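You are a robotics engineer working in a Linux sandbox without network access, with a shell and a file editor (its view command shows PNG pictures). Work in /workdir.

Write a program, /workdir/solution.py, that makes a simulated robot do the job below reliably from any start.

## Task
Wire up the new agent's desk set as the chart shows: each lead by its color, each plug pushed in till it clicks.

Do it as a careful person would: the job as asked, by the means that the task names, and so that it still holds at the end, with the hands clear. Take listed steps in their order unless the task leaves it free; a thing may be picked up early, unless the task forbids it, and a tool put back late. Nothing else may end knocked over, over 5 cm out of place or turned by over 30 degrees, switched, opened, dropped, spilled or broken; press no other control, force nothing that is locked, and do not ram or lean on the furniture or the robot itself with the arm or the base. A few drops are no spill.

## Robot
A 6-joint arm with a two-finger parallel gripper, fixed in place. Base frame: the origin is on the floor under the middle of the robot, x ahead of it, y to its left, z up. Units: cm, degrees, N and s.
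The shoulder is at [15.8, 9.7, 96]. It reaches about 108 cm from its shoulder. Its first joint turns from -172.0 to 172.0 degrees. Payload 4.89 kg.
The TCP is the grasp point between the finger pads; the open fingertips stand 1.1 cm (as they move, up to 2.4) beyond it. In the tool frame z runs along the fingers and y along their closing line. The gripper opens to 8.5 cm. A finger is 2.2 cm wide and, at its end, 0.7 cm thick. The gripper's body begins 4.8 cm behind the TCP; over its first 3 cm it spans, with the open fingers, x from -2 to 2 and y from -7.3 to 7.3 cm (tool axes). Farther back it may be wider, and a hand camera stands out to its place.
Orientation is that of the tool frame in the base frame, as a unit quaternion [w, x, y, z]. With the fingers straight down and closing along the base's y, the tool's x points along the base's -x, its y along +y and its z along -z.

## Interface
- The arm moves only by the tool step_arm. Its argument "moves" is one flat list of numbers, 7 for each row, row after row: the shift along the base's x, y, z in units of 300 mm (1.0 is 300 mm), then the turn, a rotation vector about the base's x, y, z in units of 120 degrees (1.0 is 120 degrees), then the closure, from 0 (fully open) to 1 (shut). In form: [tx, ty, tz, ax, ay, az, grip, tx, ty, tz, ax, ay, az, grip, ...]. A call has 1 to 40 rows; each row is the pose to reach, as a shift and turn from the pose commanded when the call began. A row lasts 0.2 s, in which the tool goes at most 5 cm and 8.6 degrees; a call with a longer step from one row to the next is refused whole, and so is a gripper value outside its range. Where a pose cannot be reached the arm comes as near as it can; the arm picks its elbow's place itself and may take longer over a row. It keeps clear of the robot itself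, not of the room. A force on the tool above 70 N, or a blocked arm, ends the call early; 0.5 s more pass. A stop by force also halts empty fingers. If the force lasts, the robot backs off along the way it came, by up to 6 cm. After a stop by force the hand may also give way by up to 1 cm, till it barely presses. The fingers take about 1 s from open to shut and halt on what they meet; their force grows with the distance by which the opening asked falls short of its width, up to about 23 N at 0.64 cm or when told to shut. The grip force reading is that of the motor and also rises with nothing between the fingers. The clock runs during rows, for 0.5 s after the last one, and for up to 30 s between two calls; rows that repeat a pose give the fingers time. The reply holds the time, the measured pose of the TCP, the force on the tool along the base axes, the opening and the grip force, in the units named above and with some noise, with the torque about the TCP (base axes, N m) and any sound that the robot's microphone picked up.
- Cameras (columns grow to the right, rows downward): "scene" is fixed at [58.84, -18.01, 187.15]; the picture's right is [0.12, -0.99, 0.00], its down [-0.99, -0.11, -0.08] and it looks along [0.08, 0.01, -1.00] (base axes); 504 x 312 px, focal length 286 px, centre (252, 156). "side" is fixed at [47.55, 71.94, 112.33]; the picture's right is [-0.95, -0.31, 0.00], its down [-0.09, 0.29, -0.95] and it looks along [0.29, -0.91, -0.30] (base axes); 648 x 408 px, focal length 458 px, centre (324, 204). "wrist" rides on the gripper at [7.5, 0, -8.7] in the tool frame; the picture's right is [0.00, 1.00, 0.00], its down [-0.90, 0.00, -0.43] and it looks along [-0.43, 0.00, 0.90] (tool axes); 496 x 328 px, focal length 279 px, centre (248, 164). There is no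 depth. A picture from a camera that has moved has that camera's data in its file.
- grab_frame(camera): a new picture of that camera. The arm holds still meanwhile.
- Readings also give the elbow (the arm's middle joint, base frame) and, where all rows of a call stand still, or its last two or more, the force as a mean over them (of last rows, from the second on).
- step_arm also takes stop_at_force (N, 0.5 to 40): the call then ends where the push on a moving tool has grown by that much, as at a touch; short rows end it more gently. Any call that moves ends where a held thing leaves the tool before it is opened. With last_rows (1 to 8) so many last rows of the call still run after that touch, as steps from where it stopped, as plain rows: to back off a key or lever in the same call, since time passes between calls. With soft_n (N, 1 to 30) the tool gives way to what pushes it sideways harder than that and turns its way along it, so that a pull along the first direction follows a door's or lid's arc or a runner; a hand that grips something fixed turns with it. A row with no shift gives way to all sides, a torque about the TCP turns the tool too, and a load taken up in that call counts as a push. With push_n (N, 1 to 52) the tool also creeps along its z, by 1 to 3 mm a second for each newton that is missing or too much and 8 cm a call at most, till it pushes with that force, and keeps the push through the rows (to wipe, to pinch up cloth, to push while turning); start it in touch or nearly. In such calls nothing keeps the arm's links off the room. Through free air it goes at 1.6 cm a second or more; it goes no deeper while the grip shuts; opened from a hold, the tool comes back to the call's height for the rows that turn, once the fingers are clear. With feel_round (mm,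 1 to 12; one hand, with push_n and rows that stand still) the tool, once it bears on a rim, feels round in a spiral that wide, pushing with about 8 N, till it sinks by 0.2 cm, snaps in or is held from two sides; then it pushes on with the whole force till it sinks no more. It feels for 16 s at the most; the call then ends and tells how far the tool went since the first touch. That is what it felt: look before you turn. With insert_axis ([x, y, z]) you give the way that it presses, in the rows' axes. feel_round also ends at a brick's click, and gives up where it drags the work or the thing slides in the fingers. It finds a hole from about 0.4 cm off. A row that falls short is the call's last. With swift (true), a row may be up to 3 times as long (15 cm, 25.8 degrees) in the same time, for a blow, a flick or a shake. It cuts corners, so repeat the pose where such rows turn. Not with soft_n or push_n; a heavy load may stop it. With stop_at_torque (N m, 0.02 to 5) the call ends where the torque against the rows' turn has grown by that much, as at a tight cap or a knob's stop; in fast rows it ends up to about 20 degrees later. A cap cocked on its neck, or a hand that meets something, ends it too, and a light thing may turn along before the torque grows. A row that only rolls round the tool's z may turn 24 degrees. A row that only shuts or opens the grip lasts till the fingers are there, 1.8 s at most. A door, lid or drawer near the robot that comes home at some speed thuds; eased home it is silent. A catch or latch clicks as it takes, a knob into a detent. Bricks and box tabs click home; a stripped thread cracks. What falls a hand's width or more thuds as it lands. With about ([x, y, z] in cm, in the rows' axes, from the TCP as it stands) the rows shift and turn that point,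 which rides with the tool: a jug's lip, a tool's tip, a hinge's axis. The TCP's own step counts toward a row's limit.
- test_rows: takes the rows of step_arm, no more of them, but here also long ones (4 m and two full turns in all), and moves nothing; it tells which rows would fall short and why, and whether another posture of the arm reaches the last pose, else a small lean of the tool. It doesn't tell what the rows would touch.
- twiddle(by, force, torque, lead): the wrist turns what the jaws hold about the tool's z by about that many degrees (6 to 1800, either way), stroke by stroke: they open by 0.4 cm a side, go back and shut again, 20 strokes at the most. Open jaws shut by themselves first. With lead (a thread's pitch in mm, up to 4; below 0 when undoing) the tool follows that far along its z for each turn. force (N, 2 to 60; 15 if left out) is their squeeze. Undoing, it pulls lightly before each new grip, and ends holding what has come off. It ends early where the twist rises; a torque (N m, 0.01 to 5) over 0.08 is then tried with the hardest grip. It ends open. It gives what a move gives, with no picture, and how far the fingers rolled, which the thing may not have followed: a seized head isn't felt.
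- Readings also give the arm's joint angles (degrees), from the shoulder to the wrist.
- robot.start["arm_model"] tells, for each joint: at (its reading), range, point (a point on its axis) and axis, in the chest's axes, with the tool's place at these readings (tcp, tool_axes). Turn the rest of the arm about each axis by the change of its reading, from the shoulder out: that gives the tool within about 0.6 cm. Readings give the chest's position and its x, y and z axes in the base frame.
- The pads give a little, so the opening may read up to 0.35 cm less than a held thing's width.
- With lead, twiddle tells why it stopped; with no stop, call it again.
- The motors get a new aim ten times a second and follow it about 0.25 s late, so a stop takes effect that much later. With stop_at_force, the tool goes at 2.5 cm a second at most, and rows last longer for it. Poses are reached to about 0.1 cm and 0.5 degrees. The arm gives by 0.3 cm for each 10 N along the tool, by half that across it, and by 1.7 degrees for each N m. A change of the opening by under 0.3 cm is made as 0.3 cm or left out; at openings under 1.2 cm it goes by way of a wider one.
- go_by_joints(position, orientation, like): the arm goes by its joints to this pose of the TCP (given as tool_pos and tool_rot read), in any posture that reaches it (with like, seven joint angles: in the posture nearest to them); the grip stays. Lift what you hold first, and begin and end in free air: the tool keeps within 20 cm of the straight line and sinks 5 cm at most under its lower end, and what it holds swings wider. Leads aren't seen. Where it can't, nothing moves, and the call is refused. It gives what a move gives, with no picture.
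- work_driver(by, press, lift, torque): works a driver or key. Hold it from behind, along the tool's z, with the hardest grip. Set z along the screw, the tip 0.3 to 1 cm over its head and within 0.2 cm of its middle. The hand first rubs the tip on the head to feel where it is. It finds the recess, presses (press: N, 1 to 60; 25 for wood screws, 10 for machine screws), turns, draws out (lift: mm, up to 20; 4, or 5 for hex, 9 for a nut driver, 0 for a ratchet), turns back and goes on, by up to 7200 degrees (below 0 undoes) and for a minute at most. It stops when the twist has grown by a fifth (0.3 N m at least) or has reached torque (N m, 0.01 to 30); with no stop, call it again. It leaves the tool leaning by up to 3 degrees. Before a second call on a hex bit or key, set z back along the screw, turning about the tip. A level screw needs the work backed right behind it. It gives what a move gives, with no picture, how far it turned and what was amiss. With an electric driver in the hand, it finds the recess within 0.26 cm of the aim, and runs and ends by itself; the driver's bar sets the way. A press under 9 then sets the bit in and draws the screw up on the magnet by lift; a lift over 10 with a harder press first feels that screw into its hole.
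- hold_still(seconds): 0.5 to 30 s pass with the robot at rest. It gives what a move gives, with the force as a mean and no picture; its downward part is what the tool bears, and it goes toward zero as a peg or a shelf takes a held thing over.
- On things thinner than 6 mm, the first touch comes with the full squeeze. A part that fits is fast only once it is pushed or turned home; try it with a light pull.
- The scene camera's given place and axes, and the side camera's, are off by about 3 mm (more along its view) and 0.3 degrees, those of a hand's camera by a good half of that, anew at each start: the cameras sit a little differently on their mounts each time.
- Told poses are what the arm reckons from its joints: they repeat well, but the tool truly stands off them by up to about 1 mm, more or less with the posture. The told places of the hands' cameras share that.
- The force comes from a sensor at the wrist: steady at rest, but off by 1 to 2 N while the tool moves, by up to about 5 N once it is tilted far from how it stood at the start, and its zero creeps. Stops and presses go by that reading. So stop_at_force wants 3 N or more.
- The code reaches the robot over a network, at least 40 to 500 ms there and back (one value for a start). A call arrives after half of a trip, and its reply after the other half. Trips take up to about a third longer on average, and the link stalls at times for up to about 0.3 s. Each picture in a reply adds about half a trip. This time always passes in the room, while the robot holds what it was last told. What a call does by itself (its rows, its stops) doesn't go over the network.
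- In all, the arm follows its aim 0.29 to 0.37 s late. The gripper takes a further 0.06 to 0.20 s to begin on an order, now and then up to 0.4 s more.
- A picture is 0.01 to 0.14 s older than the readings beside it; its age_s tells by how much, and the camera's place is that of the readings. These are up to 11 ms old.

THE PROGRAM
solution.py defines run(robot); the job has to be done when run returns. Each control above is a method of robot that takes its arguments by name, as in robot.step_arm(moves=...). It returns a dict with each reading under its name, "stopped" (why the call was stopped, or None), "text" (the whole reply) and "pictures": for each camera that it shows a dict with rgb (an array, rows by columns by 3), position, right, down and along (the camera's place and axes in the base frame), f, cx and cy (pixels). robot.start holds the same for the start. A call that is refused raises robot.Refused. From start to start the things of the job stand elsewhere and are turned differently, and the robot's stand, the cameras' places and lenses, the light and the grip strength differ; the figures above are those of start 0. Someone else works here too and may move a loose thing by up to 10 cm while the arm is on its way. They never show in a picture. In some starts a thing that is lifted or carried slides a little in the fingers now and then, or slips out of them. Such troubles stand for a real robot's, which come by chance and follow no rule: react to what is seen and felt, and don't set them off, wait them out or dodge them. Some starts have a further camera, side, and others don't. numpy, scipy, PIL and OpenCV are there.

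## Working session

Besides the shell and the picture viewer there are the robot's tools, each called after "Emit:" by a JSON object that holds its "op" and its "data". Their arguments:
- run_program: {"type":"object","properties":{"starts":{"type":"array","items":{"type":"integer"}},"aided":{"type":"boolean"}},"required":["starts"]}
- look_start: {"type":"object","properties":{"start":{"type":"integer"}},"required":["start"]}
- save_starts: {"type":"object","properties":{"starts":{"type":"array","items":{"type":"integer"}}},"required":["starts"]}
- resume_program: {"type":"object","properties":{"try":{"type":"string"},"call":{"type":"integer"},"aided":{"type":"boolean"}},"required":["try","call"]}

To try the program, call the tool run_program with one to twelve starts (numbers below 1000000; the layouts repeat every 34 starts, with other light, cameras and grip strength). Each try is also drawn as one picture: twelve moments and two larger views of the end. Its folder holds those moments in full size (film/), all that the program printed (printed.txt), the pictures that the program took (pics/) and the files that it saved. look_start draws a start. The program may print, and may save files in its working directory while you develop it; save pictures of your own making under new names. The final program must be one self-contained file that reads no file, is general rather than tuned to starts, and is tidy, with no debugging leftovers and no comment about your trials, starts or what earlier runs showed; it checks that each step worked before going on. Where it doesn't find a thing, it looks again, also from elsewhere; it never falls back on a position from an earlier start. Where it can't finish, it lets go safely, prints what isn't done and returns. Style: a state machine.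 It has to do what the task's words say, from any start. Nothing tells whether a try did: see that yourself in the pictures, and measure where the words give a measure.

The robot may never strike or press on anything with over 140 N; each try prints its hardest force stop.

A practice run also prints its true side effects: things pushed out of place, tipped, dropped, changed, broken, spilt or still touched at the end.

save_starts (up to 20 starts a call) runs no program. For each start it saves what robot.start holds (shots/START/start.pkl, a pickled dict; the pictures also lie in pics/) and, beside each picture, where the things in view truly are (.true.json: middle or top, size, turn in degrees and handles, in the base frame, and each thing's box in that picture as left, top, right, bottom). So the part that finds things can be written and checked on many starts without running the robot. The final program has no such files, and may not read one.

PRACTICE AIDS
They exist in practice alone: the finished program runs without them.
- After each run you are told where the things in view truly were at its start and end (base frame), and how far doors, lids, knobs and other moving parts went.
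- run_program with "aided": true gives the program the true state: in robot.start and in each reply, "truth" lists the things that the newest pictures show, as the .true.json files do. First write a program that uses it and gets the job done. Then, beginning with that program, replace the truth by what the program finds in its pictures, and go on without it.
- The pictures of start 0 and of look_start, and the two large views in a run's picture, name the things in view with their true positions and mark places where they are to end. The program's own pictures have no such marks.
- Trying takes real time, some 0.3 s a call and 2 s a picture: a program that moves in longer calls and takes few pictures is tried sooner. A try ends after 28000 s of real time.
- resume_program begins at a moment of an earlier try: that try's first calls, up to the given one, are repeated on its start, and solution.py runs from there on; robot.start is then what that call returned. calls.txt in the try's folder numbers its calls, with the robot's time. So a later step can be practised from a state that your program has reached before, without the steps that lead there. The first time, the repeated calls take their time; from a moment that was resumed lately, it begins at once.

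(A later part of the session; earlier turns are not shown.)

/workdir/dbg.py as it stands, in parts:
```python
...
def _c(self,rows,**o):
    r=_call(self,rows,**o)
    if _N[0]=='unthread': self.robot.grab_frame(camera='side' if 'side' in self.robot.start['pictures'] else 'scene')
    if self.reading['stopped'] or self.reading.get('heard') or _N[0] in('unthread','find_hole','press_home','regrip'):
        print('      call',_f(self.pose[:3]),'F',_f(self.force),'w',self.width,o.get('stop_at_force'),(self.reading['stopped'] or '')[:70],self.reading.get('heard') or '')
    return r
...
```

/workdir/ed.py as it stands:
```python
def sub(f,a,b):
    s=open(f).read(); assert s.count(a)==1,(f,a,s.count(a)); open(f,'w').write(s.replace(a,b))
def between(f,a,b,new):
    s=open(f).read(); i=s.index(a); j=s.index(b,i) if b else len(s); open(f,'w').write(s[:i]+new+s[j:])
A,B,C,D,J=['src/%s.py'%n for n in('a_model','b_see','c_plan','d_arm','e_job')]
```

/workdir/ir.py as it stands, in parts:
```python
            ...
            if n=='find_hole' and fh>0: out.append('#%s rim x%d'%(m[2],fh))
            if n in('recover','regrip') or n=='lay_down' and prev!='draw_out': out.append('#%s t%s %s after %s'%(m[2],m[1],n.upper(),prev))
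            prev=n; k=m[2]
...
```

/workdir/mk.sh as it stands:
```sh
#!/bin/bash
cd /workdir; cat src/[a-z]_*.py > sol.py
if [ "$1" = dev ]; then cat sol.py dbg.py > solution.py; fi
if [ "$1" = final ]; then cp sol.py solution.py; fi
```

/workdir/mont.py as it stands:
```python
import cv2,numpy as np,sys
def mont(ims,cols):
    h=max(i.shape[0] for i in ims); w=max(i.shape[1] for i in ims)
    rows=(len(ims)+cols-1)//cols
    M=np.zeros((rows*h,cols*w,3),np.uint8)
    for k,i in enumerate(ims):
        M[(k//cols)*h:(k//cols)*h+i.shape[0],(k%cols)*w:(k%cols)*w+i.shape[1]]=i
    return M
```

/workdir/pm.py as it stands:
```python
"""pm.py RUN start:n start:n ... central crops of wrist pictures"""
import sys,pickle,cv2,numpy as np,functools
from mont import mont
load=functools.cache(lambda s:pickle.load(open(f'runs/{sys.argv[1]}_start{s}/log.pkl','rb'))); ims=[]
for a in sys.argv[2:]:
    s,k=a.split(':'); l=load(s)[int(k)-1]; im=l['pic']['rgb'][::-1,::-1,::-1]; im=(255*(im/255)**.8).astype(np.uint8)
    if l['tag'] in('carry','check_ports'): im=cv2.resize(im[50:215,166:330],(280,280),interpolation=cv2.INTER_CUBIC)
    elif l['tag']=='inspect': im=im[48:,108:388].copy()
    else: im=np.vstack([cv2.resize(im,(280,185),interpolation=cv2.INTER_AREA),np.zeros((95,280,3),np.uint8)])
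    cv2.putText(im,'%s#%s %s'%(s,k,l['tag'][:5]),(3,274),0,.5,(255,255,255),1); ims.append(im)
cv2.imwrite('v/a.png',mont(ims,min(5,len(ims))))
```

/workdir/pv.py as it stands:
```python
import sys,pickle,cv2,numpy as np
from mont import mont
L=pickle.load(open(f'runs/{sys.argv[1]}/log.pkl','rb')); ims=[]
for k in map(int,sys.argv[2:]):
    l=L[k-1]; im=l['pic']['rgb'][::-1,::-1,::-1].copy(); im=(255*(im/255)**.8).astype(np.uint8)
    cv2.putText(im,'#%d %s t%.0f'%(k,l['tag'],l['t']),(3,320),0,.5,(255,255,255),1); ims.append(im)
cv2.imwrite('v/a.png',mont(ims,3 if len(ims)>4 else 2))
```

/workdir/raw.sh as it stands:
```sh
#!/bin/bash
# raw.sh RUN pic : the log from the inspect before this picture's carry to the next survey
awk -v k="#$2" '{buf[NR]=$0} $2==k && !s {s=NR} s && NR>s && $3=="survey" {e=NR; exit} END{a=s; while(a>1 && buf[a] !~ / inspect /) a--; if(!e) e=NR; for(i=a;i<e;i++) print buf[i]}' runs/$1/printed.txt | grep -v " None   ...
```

View /workdir/v/a.png

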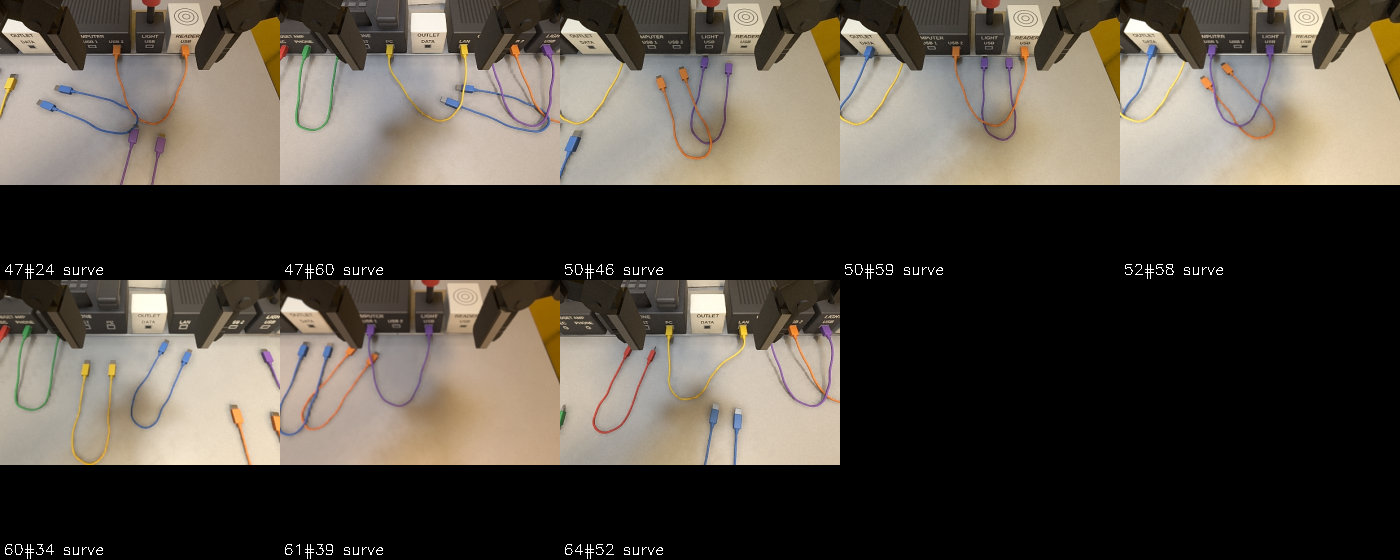

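Emit:
{"op": "resume_program", "data": {"try": "012_start55", "call": 352}}

```text
start 55: the program ran to its end; ended at 854 s after 117 calls; force stops 0; side effects: none; picture: runs/013_start55/film.png
truly, at the start (base frame, cm): red lead middle [61.6, 1.3, 74.4]; red plug middle [73.7, 3.8, 74.5], turned -92.0 degrees; red plug middle [71.9, -2.0, 74.5], turned -91.0 degrees; green lead middle [50.8, 8.8, 74.3]; green plug middle [62.4, 8.7, 74.5], turned -105.0 degrees; green plug middle [60.8, 3.0, 74.6], turned -108.0 degrees; blue lead middle [62.0, -19.8, 74.3]; blue plug middle [73.3, -22.5, 74.6], turned -119.0 degrees; blue plug middle [70.4, -27.8, 74.6], turned -119.0 degrees; yellow lead middle [57.1, -4.9, 74.4]; yellow plug middle [67.8, -5.8, 74.7], turned -115.0 degrees; yellow plug middle [67.3, -11.7, 74.6], turned -112.0 degrees; purple lead middle [60.6, -57.0, 74.3]; purple plug middle [68.1, -48.4, 74.5], turned -56.0 degrees; purple plug middle [71.4, -53.3, 74.5], turned -56.0 degrees; orange lead middle [54.8, -42.5, 74.3]
truly, at the end (base frame, cm): red lead middle [65.0, 16.1, 75.5]; red plug middle [75.3, 21.5, 77.3], turned -90.0 degrees; red plug middle [75.3, 13.7, 77.3], turned -90.0 degrees; green lead middle [64.3, 4.6, 75.7]; green plug middle [75.3, 8.3, 77.3], turned -90.0 degrees; green plug middle [75.3, 0.5, 77.3], turned -90.0 degrees; blue lead middle [64.7, -13.0, 75.7]; blue plug middle [75.3, -5.5, 77.3], turned -90.0 degrees; blue plug middle [75.3, -20.5, 77.3], turned -90.0 degrees; yellow lead middle [65.1, -19.7, 76.2]; yellow plug middle [75.3, -11.5, 77.4], turned -90.0 degrees; yellow plug middle [75.3, -28.9, 77.3], turned -92.0 degrees; purple lead middle [64.6, -41.9, 75.7];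 purple plug middle [75.1, -35.0, 77.3], turned -90.0 degrees; purple plug middle [75.1, -48.8, 77.3], turned -90.0 degrees; orange lead middle [64.8, -49.1, 75.8]
                                                                                                                                                                                                                                                                                                                                                                                                                                                                                                                                                                                                                                                                                                                                                                                                                                                                                                                                                                                                                                                                                                                                                                                                                                                                                                                                                                                                                                                                                                                                                                                                                                                                                                                                                                                                                                                                                                                                                                                                                                                                                                                                                                                                                                                                                                                            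                                                                                                                          
SUMMARY t=854 plugged 12 {'inspect': 3, 'grasp': 3, 'draw_out': 1, 'unthread': 1, 'carry': 2, 'find_hole': 2, 'regrip': 1, 'lay_down': 1} []
```

```bash
cd /workdir && grep -v '^ *$' runs/013_start55/printed.txt | awk '/unthread/{u=1} {print}' | sed -n 1,60p | grep -v "8.0  $\|13.0  $\|fingers" | cut -c1-150 | head -48; ls runs/013_start55/pics | head -40 | tr '\n' ' '
```

```text
639 #3 survey [0.6s] red(-20.5 22.9 100 f0.86) red(-11.0 20.3 42 f0.84)
639 #3 choose [0.1s] red(-20.5 22.9 100 f0.86) -> recorder AUDIO then inspect
644 #4 inspect [0.4s] red(-20.6 23.0 100 f0.93) -> recorder AUDIO grip (-19.90 18.89 2.60 100.13 6.00) cord=True open 1.6 cost 4.4
      call (-19.89 18.87 2.49) F (-0.10 -0.40 1.10) w 1.6 4.0 stopped in row 7: the force on the tool changed by as much as was aske 
654 #4 grasp [0.0s] tipz 0.07 w 0.30 
657 #4 draw_out [0.0s] 
673 #4 lay_down [0.4s] 
675 #5 survey [0.2s] red(-24.1 19.9 62 f0.83) red(-9.8 19.6 58 f0.77)
675 #5 choose [0.1s] red(-24.1 19.9 62 f0.83) -> recorder AUDIO then inspect
679 #6 inspect [0.4s] red(-24.1 20.0 63 f0.93) -> recorder AUDIO grip (-24.53 19.25 2.76 63.14 18.00) cord=False open 2.3 cost 0.0
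690 #6 grasp [0.0s] tipz 0.10 w 1.06 
      call (-24.54 19.23 12.72) F (-0.20 -0.50 0.70) w 1.06 7.0  
      call (-24.47 5.03 54.72) F (-0.00 -0.30 0.50) w 1.06 5.0  
      call (-24.47 41.96 8.73) F (0.10 -0.50 1.60) w 1.06 5.0  
741 #6 unthread [0.1s] 
      rear y=42.0 0.08 0.04 fit 0.96
751 #7 carry [0.2s] seat (-2.36 41.97 5.54 0.00 17.95) w 1.10
756 #7 find_hole [0.0s] 
      call (-2.25 41.99 5.50) F (-9.26 -0.90 0.69) w 1.06 16.619837565186742  snap
      call (-2.25 41.99 5.50) F (-7.70 -0.70 0.60) w 1.06 None  
760 #7 press_home [0.0s] 
764 #7 release [0.0s] 
767 #8 survey [0.3s] red(-19.3 13.2 -100 f0.84)
767 #8 choose [0.1s] red(-19.3 13.2 -100 f0.84) -> headset amp REC then inspect
772 #9 inspect [0.4s] red(-19.4 13.1 -100 f0.92) -> headset amp REC grip (-19.26 13.93 2.76 -100.17 18.00) cord=False open 2.3 cost 0.0
782 #9 grasp [0.0s] tipz 0.16 w 1.06 
      rear y=34.2 0.24 0.04 fit 0.95
797 #10 carry [0.2s] seat (-2.29 34.17 5.60 0.00 18.37) w 1.10
802 #10 find_hole [0.0s] 
      call (-2.81 34.19 5.59) F (-1.90 0.10 -0.20) w 1.06 16.370108350261646 stopped in row 8: the force on the tool changed by as much as was aske 
      call (-2.82 34.19 5.58) F (-2.18 1.51 -0.06) w 1.06 None  
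      call (-2.77 34.16 5.59) F (-2.60 1.70 -0.70) w 1.06 21.920238655979517 stopped in row 8: the force on the tool changed by as much as was aske 
      call (-2.80 34.17 5.56) F (-2.52 2.04 -0.18) w 1.06 None  
809 #10 press_home [0.0s] 
      call (-2.71 34.00 5.59) F (-0.34 0.49 0.08) w 3.08 None  
      call (-3.00 34.27 5.08) F (0.20 -0.10 0.40) w 3.08 5.0  
      call (-3.00 34.24 5.08) F (0.24 -1.10 0.42) w 1.1 None  
815 #10 regrip [0.0s] 
      call (-2.43 34.23 5.10) F (-10.98 -1.98 1.95) w 1.1 19.03983076099298  snap
      call (-2.44 34.23 5.09) F (-6.60 -1.70 1.30) w 1.1 None  
819 #10 press_home [0.0s] 
823 #10 release [0.0s] 
823 #10 survey [0.0s] red(-19.3 13.2 -100 f0.84)
      rear y=34.2 0.00 0.04 fit 0.94
      rear y=28.8 0.08 0.00 fit 0.95
      rear y=21.0 -0.04 0.04 fit 0.95
      rear y=15.0 0.12 0.00 fit 0.97
      rear y=9.0 0.00 0.08 fit 0.93
398_wrist.json 398_wrist.png 413_wrist.json 413_wrist.png 416_wrist.json 416_wrist.png 420_wrist.json 420_wrist.png 423_wrist.json 423_wrist.png 439_wrist.json 439_wrist.png 442_wrist.json 442_wrist.png 452_scene.json 452_scene.png 454_scene.json 454_scene.png 456_scene.json 456_scene.png 458_wrist.json 458_wrist.png 467_wrist.json 467_wrist.png 470_wrist.json 470_wrist.png 480_wrist.json 480_wrist.png 496_wrist.json 496_wrist.png 498_wrist.json 498_wrist.png 500_wrist.json 500_wrist.png 502_wrist.json 502_wrist.png 504_wrist.json 504_wrist.png 506_wrist.json 506_wrist.png 
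```

```bash
cd /workdir && python pv.py 013_start55 5 8 9 10; python - <<'E'
import cv2,numpy as np,glob
a=cv2.imread('v/a.png'); f=sorted(glob.glob('runs/013_start55/film/*')); print(f)
ims=[cv2.resize(cv2.imread(x),(496,328)) for x in f if 690<int(x.split('_')[-1][:-5])<760][:2]
ims+=[cv2.resize(cv2.imread('runs/013_start55/pics/456_scene.png'),(496,328))]*2
cv2.imwrite('v/a.png',np.hstack([a,np.vstack(ims[:2])]))
E
```

```text
['runs/013_start55/film/00_0s.png', 'runs/013_start55/film/01_38s.png', 'runs/013_start55/film/02_66s.png', 'runs/013_start55/film/03_114s.png', 'runs/013_start55/film/04_165s.png', 'runs/013_start55/film/05_206s.png', 'runs/013_start55/film/06_294s.png', 'runs/013_start55/film/07_370s.png', 'runs/013_start55/film/08_513s.png', 'runs/013_start55/film/09_696s.png', 'runs/013_start55/film/10_741s.png', 'runs/013_start55/film/11_854s.png']
```

View /workdir/v/a.png

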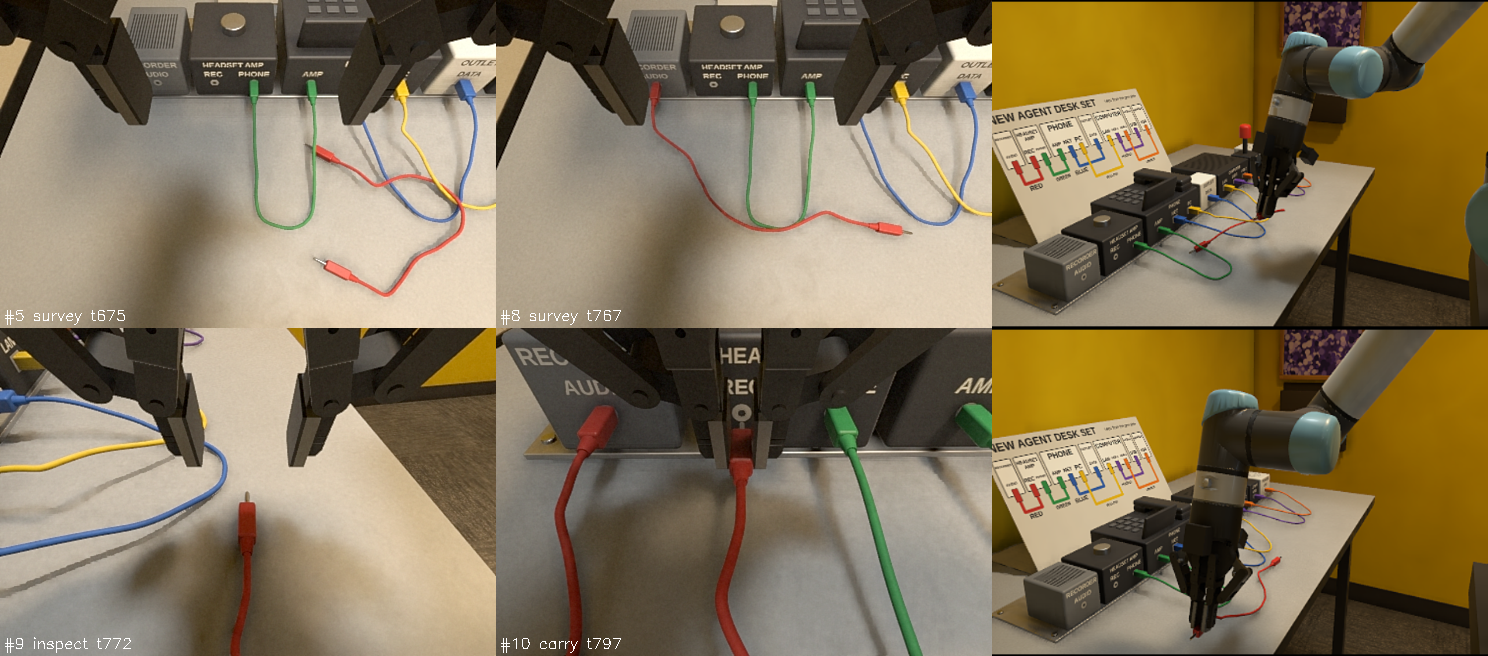

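```bash
cd /workdir && ./raw.sh 012_start63 63 | cut -c1-100 | sed 's/ stopped.*/ STOP/'; ./raw.sh 012_start52 41 | cut -c1-100| sed 's/ stopped.*/ STOP/'; python pm.py 012 63:63 52:41 60:61 55:60 49:43 49:46
```

```text
565 #62 inspect blu(-22.0 -7.5 -96 f0.91) -> outlet DATA grip (-21.92 -6.61 2.76 -95.88 18.00)  open
fingers 0.0 at z 0.13 -> z 0.03 w 1.48 F (0.54 0.12 0.13)
rear y=-0.0 -0.08 0.04 fit 0.95
587 #63 carry seat (-2.39 -0.05 5.37 0.00 18.33) w 1.52
call (-3.57 -0.02 5.34) F (-0.70 0.90 -0.50) w 1.52 13.0 STOP
call (-3.24 -0.07 5.06) F (-8.86 0.63 -0.69) w 1.48 13.0  
call (-3.04 -0.07 5.09) F (-0.00 1.30 -1.60) w 1.48 9.44 STOP 
call (-2.98 -0.07 5.08) F (-0.70 1.90 -1.50) w 1.48 23.68 STOP 
call (-3.08 0.02 4.99) F (0.30 0.80 0.00) w 3.48 5.0  
fingers 0.0 at z 2.35 -> z 2.37 w 1.52 F (0.31 -0.07 0.27)
614 #63 regrip 
call (-2.93 -0.03 5.00) F (-0.70 0.90 1.10) w 1.48 19.01 STOP 
call (-2.84 -0.04 5.01) F (-0.60 1.50 1.80) w 1.48 23.60 STOP 
call (-2.73 -0.04 5.05) F (-28.88 0.54 7.33) w 1.48 29.97 STOP
call (-2.78 -0.02 5.01) F (0.20 1.00 0.20) w 3.48 5.0  
fingers 0.0 at z 2.37 -> z 2.37 w 1.52 F (-0.02 0.72 0.14)
633 #63 regrip 
call (-2.30 -0.04 5.00) F (-8.49 1.38 3.82) w 1.52 18.78  snap
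306 #40 inspect blu(-16.2 -8.1 -67 f0.85) -> outlet DATA grip (-16.54 -7.32 2.76 -66.65 18.00)  open
fingers 0.0 at z 0.10 -> z 0.10 w 1.48 F (-0.52 -0.13 0.42)
rear y=0.1 0.20 0.04 fit 0.93
323 #41 carry seat (-2.33 -0.02 5.44 0.00 17.65) w 1.51
call (-2.93 0.01 5.47) F (-3.35 0.52 1.11) w 1.48 13.0  
call (-2.77 -0.00 5.47) F (-0.90 0.90 0.00) w 1.48 15.35 STOP 
call (-2.72 -0.00 5.45) F (-2.70 0.10 0.70) w 1.48 23.25 STOP 
call (-2.81 -0.07 4.89) F (-0.20 0.00 0.20) w 3.52 5.0  
fingers 0.0 at z 2.25 -> z 2.24 w 1.48 F (0.01 0.51 0.13)
340 #41 regrip 
call (-2.40 -0.02 4.92) F (-12.40 1.21 2.10) w 1.48 19.21  
call (-2.19 -0.01 4.87) F (-13.14 1.32 2.03) w 1.48 11.80  snap
```

View /workdir/v/a.png

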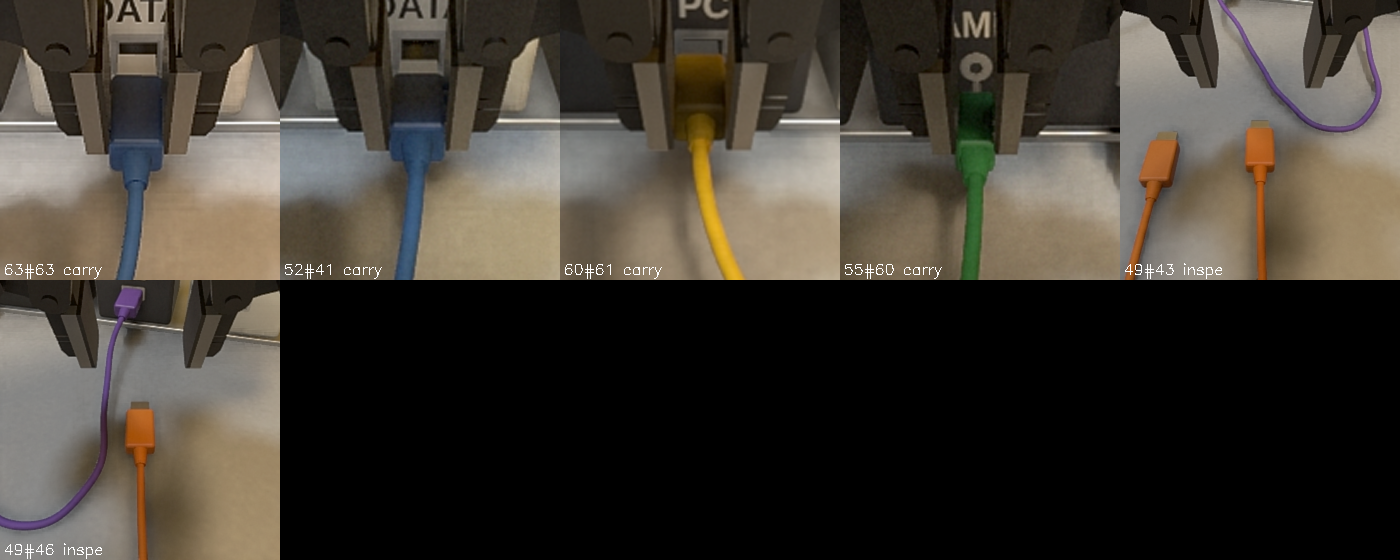

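```bash
cd /workdir && python - <<'E'
from ed import *
sub('dbg.py',"if _N[0]=='unthread': self.robot.grab_frame(camera='side' if 'side' in self.robot.start['pictures'] else 'scene')\n    ","")
sub('ir.py',"if n in('recover','regrip')","if n in('recover','regrip','unthread')")
E
./mk.sh dev; cp -r src src_013
```

```text
(no output)
```

Emit:
{"op": "run_program", "data": {"starts": [69,75,82,89,81,79,88,90,100,101,87,78]}}

```text
start 69: the program ran to its end; ended at 808 s after 509 calls; force stops 0; side effects: none; picture: runs/014_start69/film.png
truly, at the start (base frame, cm): red lead middle [61.9, -6.4, 74.4]; red plug middle [73.1, -3.5, 74.6], turned -88.0 degrees; red plug middle [73.1, -9.5, 74.5], turned -91.0 degrees; green lead middle [62.0, -0.6, 74.4]; green plug middle [71.5, 6.1, 74.5], turned -70.0 degrees; green plug middle [73.6, 0.4, 74.5], turned -71.0 degrees; blue lead middle [49.0, -32.4, 74.4]; blue plug middle [58.3, -25.6, 74.6], turned -70.0 degrees; blue plug middle [60.4, -31.4, 74.8], turned -69.0 degrees; yellow lead middle [55.4, -22.3, 74.3]; yellow plug middle [63.4, -14.2, 74.6], turned -57.0 degrees; yellow plug middle [66.6, -19.2, 74.6], turned -57.0 degrees; purple lead middle [48.2, -62.0, 74.3]; purple plug middle [55.6, -53.4, 74.5], turned -56.0 degrees; purple plug middle [59.0, -58.4, 74.5], turned -56.0 degrees; orange lead middle [55.9, -34.3, 74.3]
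truly, at the end (base frame, cm): red lead middle [64.3, 12.7, 75.8]; red plug middle [75.4, 16.5, 77.3], turned -90.0 degrees; red plug middle [75.3, 8.7, 77.3], turned -90.0 degrees; green lead middle [64.3, -0.4, 75.7]; green plug middle [75.3, 3.3, 77.3], turned -90.0 degrees; green plug middle [75.3, -4.5, 77.3], turned -90.0 degrees; blue lead middle [64.7, -18.0, 75.7]; blue plug middle [75.3, -10.6, 77.2], turned -90.0 degrees; blue plug middle [75.3, -25.6, 77.3], turned -90.0 degrees; yellow lead middle [65.0, -25.1, 75.7]; yellow plug middle [75.3, -16.5, 77.3], turned -90.0 degrees; yellow plug middle [75.3, -34.0, 77.3], turned -90.0 degrees; purple lead middle [64.5, -46.9, 75.7]; purple plug middle [75.1, -40.1, 77.3], turned -90.0 degrees; purple plug middle [75.1, -53.8, 77.3], turned -90.0 degrees; orange lead middle [64.8, -54.2, 75.7]
                                                                                                                                                                                                                                                                                                                                                                                                                                                                                                                                                                                                                                                                                                                                                                                                                                                                                                                                                                                                                                                                                                                                                                                                                                                                                                                                                                                                                                                                                                                                                                                           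                                                                                                                                                                                                                                                                                                                                                                                                                                                                                                                                                                                                                                                                                                                                                                                                                                                                                   
SUMMARY t=808 plugged 12 {'make_room': 4, 'inspect': 13, 'grasp': 13, 'carry': 13, 'find_hole': 12, 'recover': 1} []

start 75: the program ran to its end; ended at 687 s after 411 calls; force stops 0; side effects: none; picture: runs/014_start75/film.png
truly, at the start (base frame, cm): red lead middle [45.3, -0.6, 74.3]; red plug middle [56.9, -0.3, 74.5], turned -104.0 degrees; red plug middle [55.5, -6.2, 74.5], turned -104.0 degrees; green lead middle [49.9, 17.9, 74.3]; green plug middle [57.9, 26.3, 74.5], turned -58.0 degrees; green plug middle [61.0, 21.2, 74.5], turned -58.0 degrees; blue lead middle [55.1, -14.8, 74.3]; blue plug middle [65.9, -18.7, 74.6], turned -125.0 degrees; blue plug middle [62.5, -23.7, 74.6], turned -125.0 degrees; yellow lead middle [54.0, -9.1, 74.7]; yellow plug middle [64.5, -5.1, 74.6], turned -82.0 degrees; yellow plug middle [65.4, -11.0, 74.6], turned -82.0 degrees; purple lead middle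 [51.4, -50.2, 74.3]; purple plug middle [60.2, -43.0, 74.5], turned -66.0 degrees; purple plug middle [62.6, -48.4, 74.5], turned -66.0 degrees; orange lead middle [56.0, -30.2, 74.3]
truly, at the end (base frame, cm): red lead middle [59.3, 22.7, 75.8]; red plug middle [70.3, 26.5, 77.3], turned -90.0 degrees; red plug middle [70.3, 18.7, 77.3], turned -90.0 degrees; green lead middle [59.3, 9.5, 75.8]; green plug middle [70.3, 13.3, 77.3], turned -90.0 degrees; green plug middle [70.3, 5.5, 77.3], turned -90.0 degrees; blue lead middle [59.7, -7.9, 75.8]; blue plug middle [70.3, -0.5, 77.3], turned -90.0 degrees; blue plug middle [70.3, -15.5, 77.3], turned -90.0 degrees; yellow lead middle [60.0, -14.9, 75.8]; yellow plug middle [70.3, -6.5, 77.3], turned -90.0 degrees; yellow plug middle [70.3, -24.0, 77.3], turned -90.0 degrees; purple lead middle [59.6, -36.8, 75.8]; purple plug middle [70.1, -30.0, 77.3], turned -90.0 degrees; purple plug middle [70.1, -43.8, 77.3], turned -90.0 degrees; orange lead middle [59.8, -44.1, 75.8]
                                                                                                                                                                                                                                                                                                                                                                                                                                                                                                                                                                                                                                                                                                                                                                                                                                                                                                                                                                                                                                                                                                                                                                                                                                                                                                                                                                                                     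                                                                                                                                                                                                                                                                                                                                                                                                                                                                                                                                                                                                                                                                                                                                                                                                                                                                                                                                                                                                                                                         
SUMMARY t=687 plugged 12 {'make_room': 3, 'inspect': 13, 'grasp': 13, 'draw_out': 1, 'carry': 12, 'find_hole': 12, 'lay_down': 1} []

start 82: the program ran to its end; ended at 919 s after 567 calls; force stops 0; side effects: none; picture: runs/014_start82/film.png
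truly, at the start (base frame, cm): red lead middle [58.8, -5.8, 74.3]; red plug middle [68.3, 0.9, 74.5], turned -70.0 degrees; red plug middle [70.4, -4.7, 74.5], turned -70.0 degrees; green lead middle [47.1, 12.8, 74.3]; green plug middle [58.5, 10.9, 74.5], turned -115.0 degrees; green plug middle [56.0, 5.4, 74.5], turned -115.0 degrees; blue lead middle [60.3, -19.4, 74.4]; blue plug middle [70.3, -25.0, 74.7], turned -132.0 degrees; blue plug middle [66.5, -29.2, 74.7], turned -132.0 degrees; yellow lead middle [61.0, -21.3, 74.4]; yellow plug middle [69.7, -13.7, 74.7], turned -64.0 degrees; yellow plug middle [72.3, -19.1, 74.6], turned -65.0 degrees; purple lead middle [53.1, -61.6, 74.3]; purple plug middle [60.2, -52.7, 74.5], turned -54.0 degrees; purple plug middle [63.7, -57.5, 74.5], turned -54.0 degrees; orange lead middle [56.8, -48.5, 74.3]
truly, at the end (base frame, cm): red lead middle [64.3, 12.7, 75.8]; red plug middle [75.3, 16.5, 77.3], turned -90.0 degrees; red plug middle [75.3, 8.7, 77.3], turned -90.0 degrees; green lead middle [64.4, -1.1, 75.7]; green plug middle [75.3, 3.3, 77.3], turned -90.0 degrees; green plug middle [75.3, -4.5, 77.3], turned -90.0 degrees; blue lead middle [66.3, -18.0, 76.0]; blue plug middle [75.3, -25.5, 77.4], turned -90.0 degrees; blue plug middle [75.3, -10.5, 77.3], turned -89.0 degrees; yellow lead middle [65.0, -24.4, 75.9]; yellow plug middle [75.3, -16.5, 77.3], turned -90.0 degrees; yellow plug middle [75.3, -34.0, 77.3], turned -91.0 degrees; purple lead middle [64.6, -46.9, 75.8]; purple plug middle [75.1, -40.0, 77.3], turned -90.0 degrees; purple plug middle [75.1, -53.8, 77.3], turned -90.0 degrees; orange lead middle [64.8, -54.1, 75.8]
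                                                                                                                                                                                                                                                                                                                                                                                                                                                                                                                                                                                                                                                                                                                                                                                                                                                                                                                                                                                                                                                                                                                                                                                                                                                                                                                                                                                                                                                                                                                                                                                                                                                                                                                                                                                                                                                                                                                                                                                                                                                                                                                                                                                                                                                                                                                                                                                                                                                 
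SUMMARY t=919 plugged 12 {'make_room': 3, 'inspect': 16, 'grasp': 16, 'draw_out': 2, 'carry': 12, 'find_hole': 12, 'regrip': 2, 'lay_down': 2} []

start 89: the program ran to its end; ended at 765 s after 440 calls; force stops 0; side effects: none; picture: runs/014_start89/film.png
truly, at the start (base frame, cm): red lead middle [61.6, 1.3, 74.4]; red plug middle [73.7, 3.8, 74.5], turned -92.0 degrees; red plug middle [71.9, -2.0, 74.5], turned -91.0 degrees; green lead middle [50.8, 8.8, 74.3]; green plug middle [62.4, 8.7, 74.5], turned -105.0 degrees; green plug middle [60.8, 3.0, 74.6], turned -108.0 degrees; blue lead middle [62.0, -19.8, 74.3]; blue plug middle [73.3, -22.5, 74.6], turned -119.0 degrees; blue plug middle [70.4, -27.8, 74.6], turned -119.0 degrees; yellow lead middle [57.1, -4.9, 74.4]; yellow plug middle [67.8, -5.8, 74.7], turned -115.0 degrees; yellow plug middle [67.3, -11.7, 74.6], turned -112.0 degrees; purple lead middle [60.6, -57.0, 74.3]; purple plug middle [68.1, -48.4, 74.5], turned -56.0 degrees; purple plug middle [71.4, -53.3, 74.5], turned -56.0 degrees; orange lead middle [54.8, -42.5, 74.3]
truly, at the end (base frame, cm): red lead middle [64.9, 16.1, 75.3]; red plug middle [75.3, 21.5, 77.3], turned -90.0 degrees; red plug middle [75.3, 13.7, 77.3], turned -90.0 degrees; green lead middle [64.3, 4.7, 75.7]; green plug middle [75.3, 8.3, 77.3], turned -90.0 degrees; green plug middle [75.3, 0.5, 77.3], turned -90.0 degrees; blue lead middle [65.2, -15.3, 76.0]; blue plug middle [75.3, -5.5, 77.3], turned -89.0 degrees; blue plug middle [75.3, -20.5, 77.3], turned -90.0 degrees; yellow lead middle [65.2, -18.9, 76.2]; yellow plug middle [75.3, -11.5, 77.3], turned -90.0 degrees; yellow plug middle [75.3, -29.0, 77.3],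 turned -90.0 degrees; purple lead middle [64.6, -41.9, 75.8]; purple plug middle [75.1, -35.0, 77.3], turned -90.0 degrees; purple plug middle [75.1, -48.8, 77.3], turned -90.0 degrees; orange lead middle [64.8, -49.1, 75.8]
                                                                                                                                                                                                                                                                                                                                                                                                                                                                                                                                                                                                                                                                                                                                                                                                                                                                                                                                                                                                                                                                                                                                                                                                                                                                                                                                                                                                                                                                                                                                                                                                                                                                                                                                                                                                                                                                                                                                                                                                                                                                                                                                                                                                                                                              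                                                                                                                                                                    
SUMMARY t=765 plugged 12 {'make_room': 4, 'inspect': 13, 'grasp': 13, 'draw_out': 1, 'unthread': 1, 'carry': 12, 'find_hole': 12, 'regrip': 1, 'lay_down': 1} []

start 81: the program ran to its end; ended at 920 s after 427 calls; force stops 0; side effects: none; picture: runs/014_start81/film.png
truly, at the start (base frame, cm): red lead middle [61.4, -1.7, 74.3]; red plug middle [70.8, 4.6, 74.5], turned -70.0 degrees; red plug middle [73.2, -0.9, 74.5], turned -75.0 degrees; green lead middle [66.6, 17.1, 74.3]; green plug middle [75.1, 24.9, 74.5], turned -63.0 degrees; green plug middle [77.9, 19.6, 74.5], turned -62.0 degrees; blue lead middle [64.4, -25.7, 74.5]; blue plug middle [75.6, -22.5, 74.6], turned -90.0 degrees; blue plug middle [75.5, -28.5, 74.6], turned -89.0 degrees; yellow lead middle [67.7, -13.3, 74.3]; yellow plug middle [79.6, -11.6, 74.6], turned -92.0 degrees; yellow plug middle [77.9, -16.5, 74.6], turned -91.0 degrees; purple lead middle [57.1, -45.3, 74.3]; purple plug middle [68.5, -45.5, 74.5], turned -107.0 degrees; purple plug middle [66.7, -51.3, 74.5], turned -107.0 degrees; orange lead middle [61.5, -33.2, 74.4]
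truly, at the end (base frame, cm): red lead middle [74.3, 17.6, 75.8]; red plug middle [85.4, 21.5, 77.3], turned -90.0 degrees; red plug middle [85.3, 13.7, 77.3], turned -90.0 degrees; green lead middle [74.3, 4.3, 75.8]; green plug middle [85.3, 8.3, 77.3], turned -90.0 degrees; green plug middle [85.4, 0.5, 77.3], turned -90.0 degrees; blue lead middle [74.8, -13.3, 75.6]; blue plug middle [85.3, -5.5, 77.3], turned -90.0 degrees; blue plug middle [85.3, -20.5, 77.3], turned -90.0 degrees; yellow lead middle [75.0, -20.3, 75.7]; yellow plug middle [85.3, -11.5, 77.3], turned -90.0 degrees; yellow plug middle [85.3, -29.0, 77.3], turned -90.0 degrees; purple lead middle [74.6, -41.8, 75.8]; purple plug middle [85.1, -35.0, 77.3], turned -90.0 degrees; purple plug middle [85.1, -48.8, 77.3], turned -90.0 degrees; orange lead middle [74.8, -49.0, 75.7]
                                                                                                                                                                                                                                                                                                                                                                                                                                                                                                                                                                                                                                                                                                                                                                                                                                                                                                                                                                                                                                                                                                                                                                                                                                                                                                                                                                                                                                                                                                                                                                                             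                                                                                                                                                                                                                                                                                                                                                                                                                                                                                                                                                                                                                                                                                                                                                                                                                                                  
SUMMARY t=920 plugged 12 {'make_room': 2, 'inspect': 13, 'grasp': 13, 'draw_out': 1, 'unthread': 1, 'carry': 12, 'find_hole': 12, 'lay_down': 1} []

start 79: the program ran to its end; ended at 784 s after 471 calls; force stops 0; side effects: none; picture: runs/014_start79/film.png
truly, at the start (base frame, cm): red lead middle [60.7, -6.7, 74.3]; red plug middle [71.9, -3.9, 74.5], turned -91.0 degrees; red plug middle [71.8, -9.9, 74.5], turned -91.0 degrees; green lead middle [63.9, 11.0, 74.3]; green plug middle [75.5, 10.6, 74.5], turned -107.0 degrees; green plug middle [73.8, 4.8, 74.5], turned -107.0 degrees; blue lead middle [54.9, -30.7, 74.4]; blue plug middle [63.8, -23.2, 74.7], turned -65.0 degrees; blue plug middle [66.3, -28.7, 74.6], turned -65.0 degrees; yellow lead middle [61.1, -23.0, 74.3]; yellow plug middle [69.4, -14.9, 74.6], turned -61.0 degrees; yellow plug middle [72.3, -20.2, 74.6], turned -61.0 degrees; purple lead middle [51.9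, -52.4, 74.2]; purple plug middle [63.0, -50.3, 74.5], turned -95.0 degrees; purple plug middle [62.5, -56.3, 74.5], turned -95.0 degrees; orange lead middle [64.1, -39.0, 74.3]
truly, at the end (base frame, cm): red lead middle [69.3, 12.4, 75.8]; red plug middle [80.3, 16.5, 77.3], turned -90.0 degrees; red plug middle [80.3, 8.7, 77.3], turned -90.0 degrees; green lead middle [69.4, -1.6, 75.8]; green plug middle [80.3, 3.3, 77.3], turned -90.0 degrees; green plug middle [80.3, -4.5, 77.3], turned -90.0 degrees; blue lead middle [69.7, -17.9, 75.8]; blue plug middle [80.3, -10.5, 77.3], turned -90.0 degrees; blue plug middle [80.3, -25.5, 77.3], turned -90.0 degrees; yellow lead middle [69.9, -25.2, 75.7]; yellow plug middle [80.3, -16.6, 77.3], turned -88.0 degrees; yellow plug middle [80.3, -34.0, 77.3], turned -90.0 degrees; purple lead middle [69.6, -46.7, 75.8]; purple plug middle [80.1, -40.0, 77.3], turned -90.0 degrees; purple plug middle [80.1, -53.8, 77.3], turned -90.0 degrees; orange lead middle [69.8, -54.0, 75.7]
                                                                                                                                                                                                                                                                                                                                                                                                                                                                                                                                                                                                                                                                                                                                                                                                                                                                                                                                                                                                                                                                                                                                                                                                                                                                                                                                                                                                        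                                                                                                                                                                                                                                                                                                                                                                                                                                                                                                                                                                                                                                                                                                                                                                                                                                                                                                                                                                                                                                         
SUMMARY t=784 plugged 12 {'make_room': 4, 'inspect': 14, 'grasp': 14, 'draw_out': 2, 'carry': 12, 'find_hole': 12, 'regrip': 1, 'lay_down': 2} []

start 88: the program ran to its end; ended at 892 s after 471 calls; force stops 0; side effects: none; picture: runs/014_start88/film.png
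truly, at the start (base frame, cm): red lead middle [52.9, -17.2, 74.3]; red plug middle [63.6, -12.7, 74.5], turned -82.0 degrees; red plug middle [64.4, -18.6, 74.5], turned -82.0 degrees; green lead middle [54.6, 13.8, 74.3]; green plug middle [65.7, 10.5, 74.5], turned -121.0 degrees; green plug middle [62.6, 5.4, 74.5], turned -121.0 degrees; blue lead middle [44.9, -40.3, 74.3]; blue plug middle [55.4, -35.6, 74.6], turned -81.0 degrees; blue plug middle [56.4, -41.6, 74.6], turned -81.0 degrees; yellow lead middle [56.0, -31.7, 74.3]; yellow plug middle [66.7, -28.1, 74.6], turned -82.0 degrees; yellow plug middle [67.5, -34.1, 74.6], turned -82.0 degrees; purple lead middle [43.7, -56.5, 74.3]; purple plug middle [54.8, -53.9, 74.5], turned -92.0 degrees; purple plug middle [54.5, -59.9, 74.5], turned -92.0 degrees; orange lead middle [55.9, -56.5, 74.4]
truly, at the end (base frame, cm): red lead middle [59.3, 2.7, 75.8]; red plug middle [70.3, 6.5, 77.3], turned -90.0 degrees; red plug middle [70.3, -1.3, 77.3], turned -90.0 degrees; green lead middle [59.3, -10.7, 75.8]; green plug middle [70.3, -6.7, 77.3], turned -90.0 degrees; green plug middle [70.3, -14.5, 77.3], turned -90.0 degrees; blue lead middle [59.7, -27.9, 75.7]; blue plug middle [70.3, -20.5, 77.3], turned -90.0 degrees; blue plug middle [70.3, -35.5, 77.3], turned -90.0 degrees; yellow lead middle [60.0, -34.9, 75.7]; yellow plug middle [70.3, -26.5, 77.3], turned -90.0 degrees; yellow plug middle [70.3, -44.0, 77.3], turned -90.0 degrees; purple lead middle [59.6, -56.9, 75.7]; purple plug middle [70.1, -50.0, 77.3], turned -90.0 degrees; purple plug middle [70.1, -63.8, 77.3], turned -90.0 degrees; orange lead middle [60.9, -61.2, 75.7]
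                                                                                                                                                                                                                                                                                                                                                                                                                                                                                                                                                                                                                                                                                                                                                                                                                                                                                                                                                                                                                                                                                                                                                                                                                                                                                                                                                                                                                                                                                                                                                                                                                                                                                                                                                                                                                                                                                                                                                                                                                                                                                                                                                                                                                                                                                                                                                                                                                                                              
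SUMMARY t=892 plugged 12 {'make_room': 3, 'inspect': 13, 'grasp': 13, 'draw_out': 1, 'carry': 12, 'find_hole': 12, 'lay_down': 1} []

start 90: the program ran to its end; ended at 739 s after 399 calls; force stops 0; side effects: none; picture: runs/014_start90/film.png
truly, at the start (base frame, cm): red lead middle [61.8, 0.0, 74.3]; red plug middle [71.5, 6.3, 74.5], turned -72.0 degrees; red plug middle [73.3, 0.6, 74.5], turned -72.0 degrees; green lead middle [49.2, 10.3, 74.3]; green plug middle [60.8, 9.2, 74.5], turned -110.0 degrees; green plug middle [58.7, 3.6, 74.6], turned -110.0 degrees; blue lead middle [54.6, -17.7, 74.5]; blue plug middle [66.0, -19.7, 74.7], turned -115.0 degrees; blue plug middle [63.4, -25.1, 74.6], turned -115.0 degrees; yellow lead middle [58.1, -12.4, 74.3]; yellow plug middle [68.0, -6.5, 74.6], turned -74.0 degrees; yellow plug middle [69.7, -12.3, 74.6], turned -74.0 degrees; purple lead middle [58.7, -57.6, 74.3]; purple plug middle [69.9, -55.9, 74.5], turned -97.0 degrees; purple plug middle [69.2, -61.9, 74.5], turned -97.0 degrees; orange lead middle [54.2, -36.2, 74.3]
truly, at the end (base frame, cm): red lead middle [64.3, 17.7, 75.8]; red plug middle [75.4, 21.5, 77.3], turned -90.0 degrees; red plug middle [75.4, 13.7, 77.3], turned -90.0 degrees; green lead middle [64.3, 4.2, 75.8]; green plug middle [75.4, 8.3, 77.3], turned -90.0 degrees; green plug middle [75.3, 0.5, 77.3], turned -90.0 degrees; blue lead middle [64.7, -13.0, 75.8]; blue plug middle [75.3, -5.6, 77.3], turned -90.0 degrees; blue plug middle [75.3, -20.5, 77.3], turned -90.0 degrees; yellow lead middle [65.0, -20.3, 75.7]; yellow plug middle [75.3, -11.6, 77.3], turned -90.0 degrees; yellow plug middle [75.3, -29.0, 77.3], turned -90.0 degrees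; purple lead middle [64.6, -41.9, 75.7]; purple plug middle [75.1, -35.0, 77.3], turned -90.0 degrees; purple plug middle [75.1, -48.9, 77.3], turned -90.0 degrees; orange lead middle [64.8, -49.1, 75.9]
                                                                                                                                                                                                                                                                                                                                                                                                                                                                                                                                                                                                                                                                                                                                                                                                                                                                                                                                                                                                                                                                                                                                                                                                                                                                                                                                                                                                                                                                                                                                                                                                                                                                                                                                                                                                                                                                                                                                                                                                                                                                                                                                                                                                                                                                                   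                                                                                                                                                                           
SUMMARY t=738 plugged 12 {'make_room': 3, 'inspect': 13, 'grasp': 13, 'draw_out': 1, 'carry': 12, 'find_hole': 12, 'lay_down': 1} []

start 100: the program ran to its end; ended at 727 s after 407 calls; force stops 0; side effects: none; picture: runs/014_start100/film.png
truly, at the start (base frame, cm): red lead middle [61.1, -0.3, 74.3]; red plug middle [71.7, 4.5, 74.5], turned -80.0 degrees; red plug middle [72.7, -1.4, 74.5], turned -80.0 degrees; green lead middle [61.4, 16.1, 74.3]; green plug middle [72.9, 14.8, 74.5], turned -111.0 degrees; green plug middle [70.7, 9.2, 74.5], turned -111.0 degrees; blue lead middle [60.9, -32.8, 74.5]; blue plug middle [67.6, -23.5, 74.6], turned -51.0 degrees; blue plug middle [71.5, -28.0, 74.6], turned -53.0 degrees; yellow lead middle [56.5, -18.3, 74.3]; yellow plug middle [66.3, -12.2, 74.6], turned -74.0 degrees; yellow plug middle [68.0, -18.0, 74.6], turned -74.0 degrees; purple lead middle [49.0, -52.4, 74.1]; purple plug middle [60.3, -53.1, 74.5], turned -109.0 degrees; purple plug middle [58.3, -58.8, 74.5], turned -109.0 degrees; orange lead middle [61.3, -39.8, 74.3]
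truly, at the end (base frame, cm): red lead middle [69.4, 13.4, 75.8]; red plug middle [80.4, 16.5, 77.3], turned -90.0 degrees; red plug middle [80.3, 8.7, 77.3], turned -90.0 degrees; green lead middle [69.3, -0.7, 75.8]; green plug middle [80.4, 3.3, 77.3], turned -90.0 degrees; green plug middle [80.3, -4.5, 77.3], turned -90.0 degrees; blue lead middle [69.7, -18.0, 75.7]; blue plug middle [80.3, -10.5, 77.3], turned -90.0 degrees; blue plug middle [80.3, -25.5, 77.3], turned -90.0 degrees; yellow lead middle [69.9, -25.3, 75.8]; yellow plug middle [80.3, -16.5, 77.3], turned -90.0 degrees; yellow plug middle [80.3, -34.0, 77.3], turned -90.0 degrees; purple lead middle [69.6, -46.9, 75.8]; purple plug middle [80.1, -40.1, 77.3], turned -90.0 degrees; purple plug middle [80.1, -53.9, 77.3], turned -90.0 degrees; orange lead middle [69.8, -54.1, 75.7]
                                                                                                                                                                                                                                                                                                                                                                                                                                                                                                                                                                                                                                                                                                                                                                                                                                                                                                                                                                                                                                                                                                                                                                                                                                                                                                                                                                                                                                                                                                                                                                                           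                                                                                                                                                                                                                                                                                                                                                                                                                                                                                                                                                                                                                                                                                                                                                                                                                                                                   
SUMMARY t=727 plugged 12 {'make_room': 2, 'inspect': 13, 'grasp': 13, 'draw_out': 1, 'carry': 12, 'find_hole': 12, 'lay_down': 1} []

start 101: the program ran to its end; ended at 679 s after 375 calls; force stops 0; side effects: none; picture: runs/014_start101/film.png
truly, at the start (base frame, cm): red lead middle [66.9, -3.7, 74.3]; red plug middle [77.7, 0.7, 74.5], turned -83.0 degrees; red plug middle [78.4, -5.3, 74.5], turned -83.0 degrees; green lead middle [58.9, 13.3, 74.3]; green plug middle [69.7, 17.6, 74.5], turned -83.0 degrees; green plug middle [70.4, 11.6, 74.5], turned -83.0 degrees; blue lead middle [64.8, -26.7, 74.3]; blue plug middle [76.4, -26.4, 74.6], turned -104.0 degrees; blue plug middle [74.9, -32.3, 74.6], turned -104.0 degrees; yellow lead middle [67.1, -14.9, 74.3]; yellow plug middle [78.4, -12.5, 74.6], turned -93.0 degrees; yellow plug middle [78.1, -18.4, 74.6], turned -93.0 degrees; purple lead middle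 [60.8, -61.4, 74.3]; purple plug middle [69.0, -53.5, 74.5], turned -61.0 degrees; purple plug middle [71.9, -58.8, 74.5], turned -61.0 degrees; orange lead middle [53.8, -31.2, 74.3]
truly, at the end (base frame, cm): red lead middle [69.3, 17.7, 75.8]; red plug middle [80.3, 21.5, 77.3], turned -90.0 degrees; red plug middle [80.3, 13.7, 77.3], turned -90.0 degrees; green lead middle [69.3, 3.8, 75.8]; green plug middle [80.3, 8.3, 77.3], turned -90.0 degrees; green plug middle [80.3, 0.5, 77.3], turned -90.0 degrees; blue lead middle [69.7, -12.9, 75.8]; blue plug middle [80.3, -5.5, 77.3], turned -90.0 degrees; blue plug middle [80.3, -20.5, 77.3], turned -90.0 degrees; yellow lead middle [70.0, -20.3, 75.7]; yellow plug middle [80.3, -11.5, 77.3], turned -90.0 degrees; yellow plug middle [80.3, -29.0, 77.3], turned -90.0 degrees; purple lead middle [69.6, -41.9, 75.7]; purple plug middle [80.1, -35.0, 77.3], turned -90.0 degrees; purple plug middle [80.1, -48.8, 77.3], turned -90.0 degrees; orange lead middle [69.8, -49.2, 75.9]
                                                                                                                                                                                                                                                                                                                                                                                                                                                                                                                                                                                                                                                                                                                                                                                                                                                                                                                                                                                                                                                                                                                                                                                                                                                                                                                                                                                                    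                                                                                                                                                                                                                                                                                                                                                                                                                                                                                                                                                                                                                                                                                                                                                                                                                                                                                                                                                                                                                                                                                        
SUMMARY t=679 plugged 12 {'make_room': 2, 'inspect': 12, 'grasp': 12, 'carry': 12, 'find_hole': 12} []

start 87: the program ran to its end; ended at 686 s after 394 calls; force stops 0; side effects: none; picture: runs/014_start87/film.png
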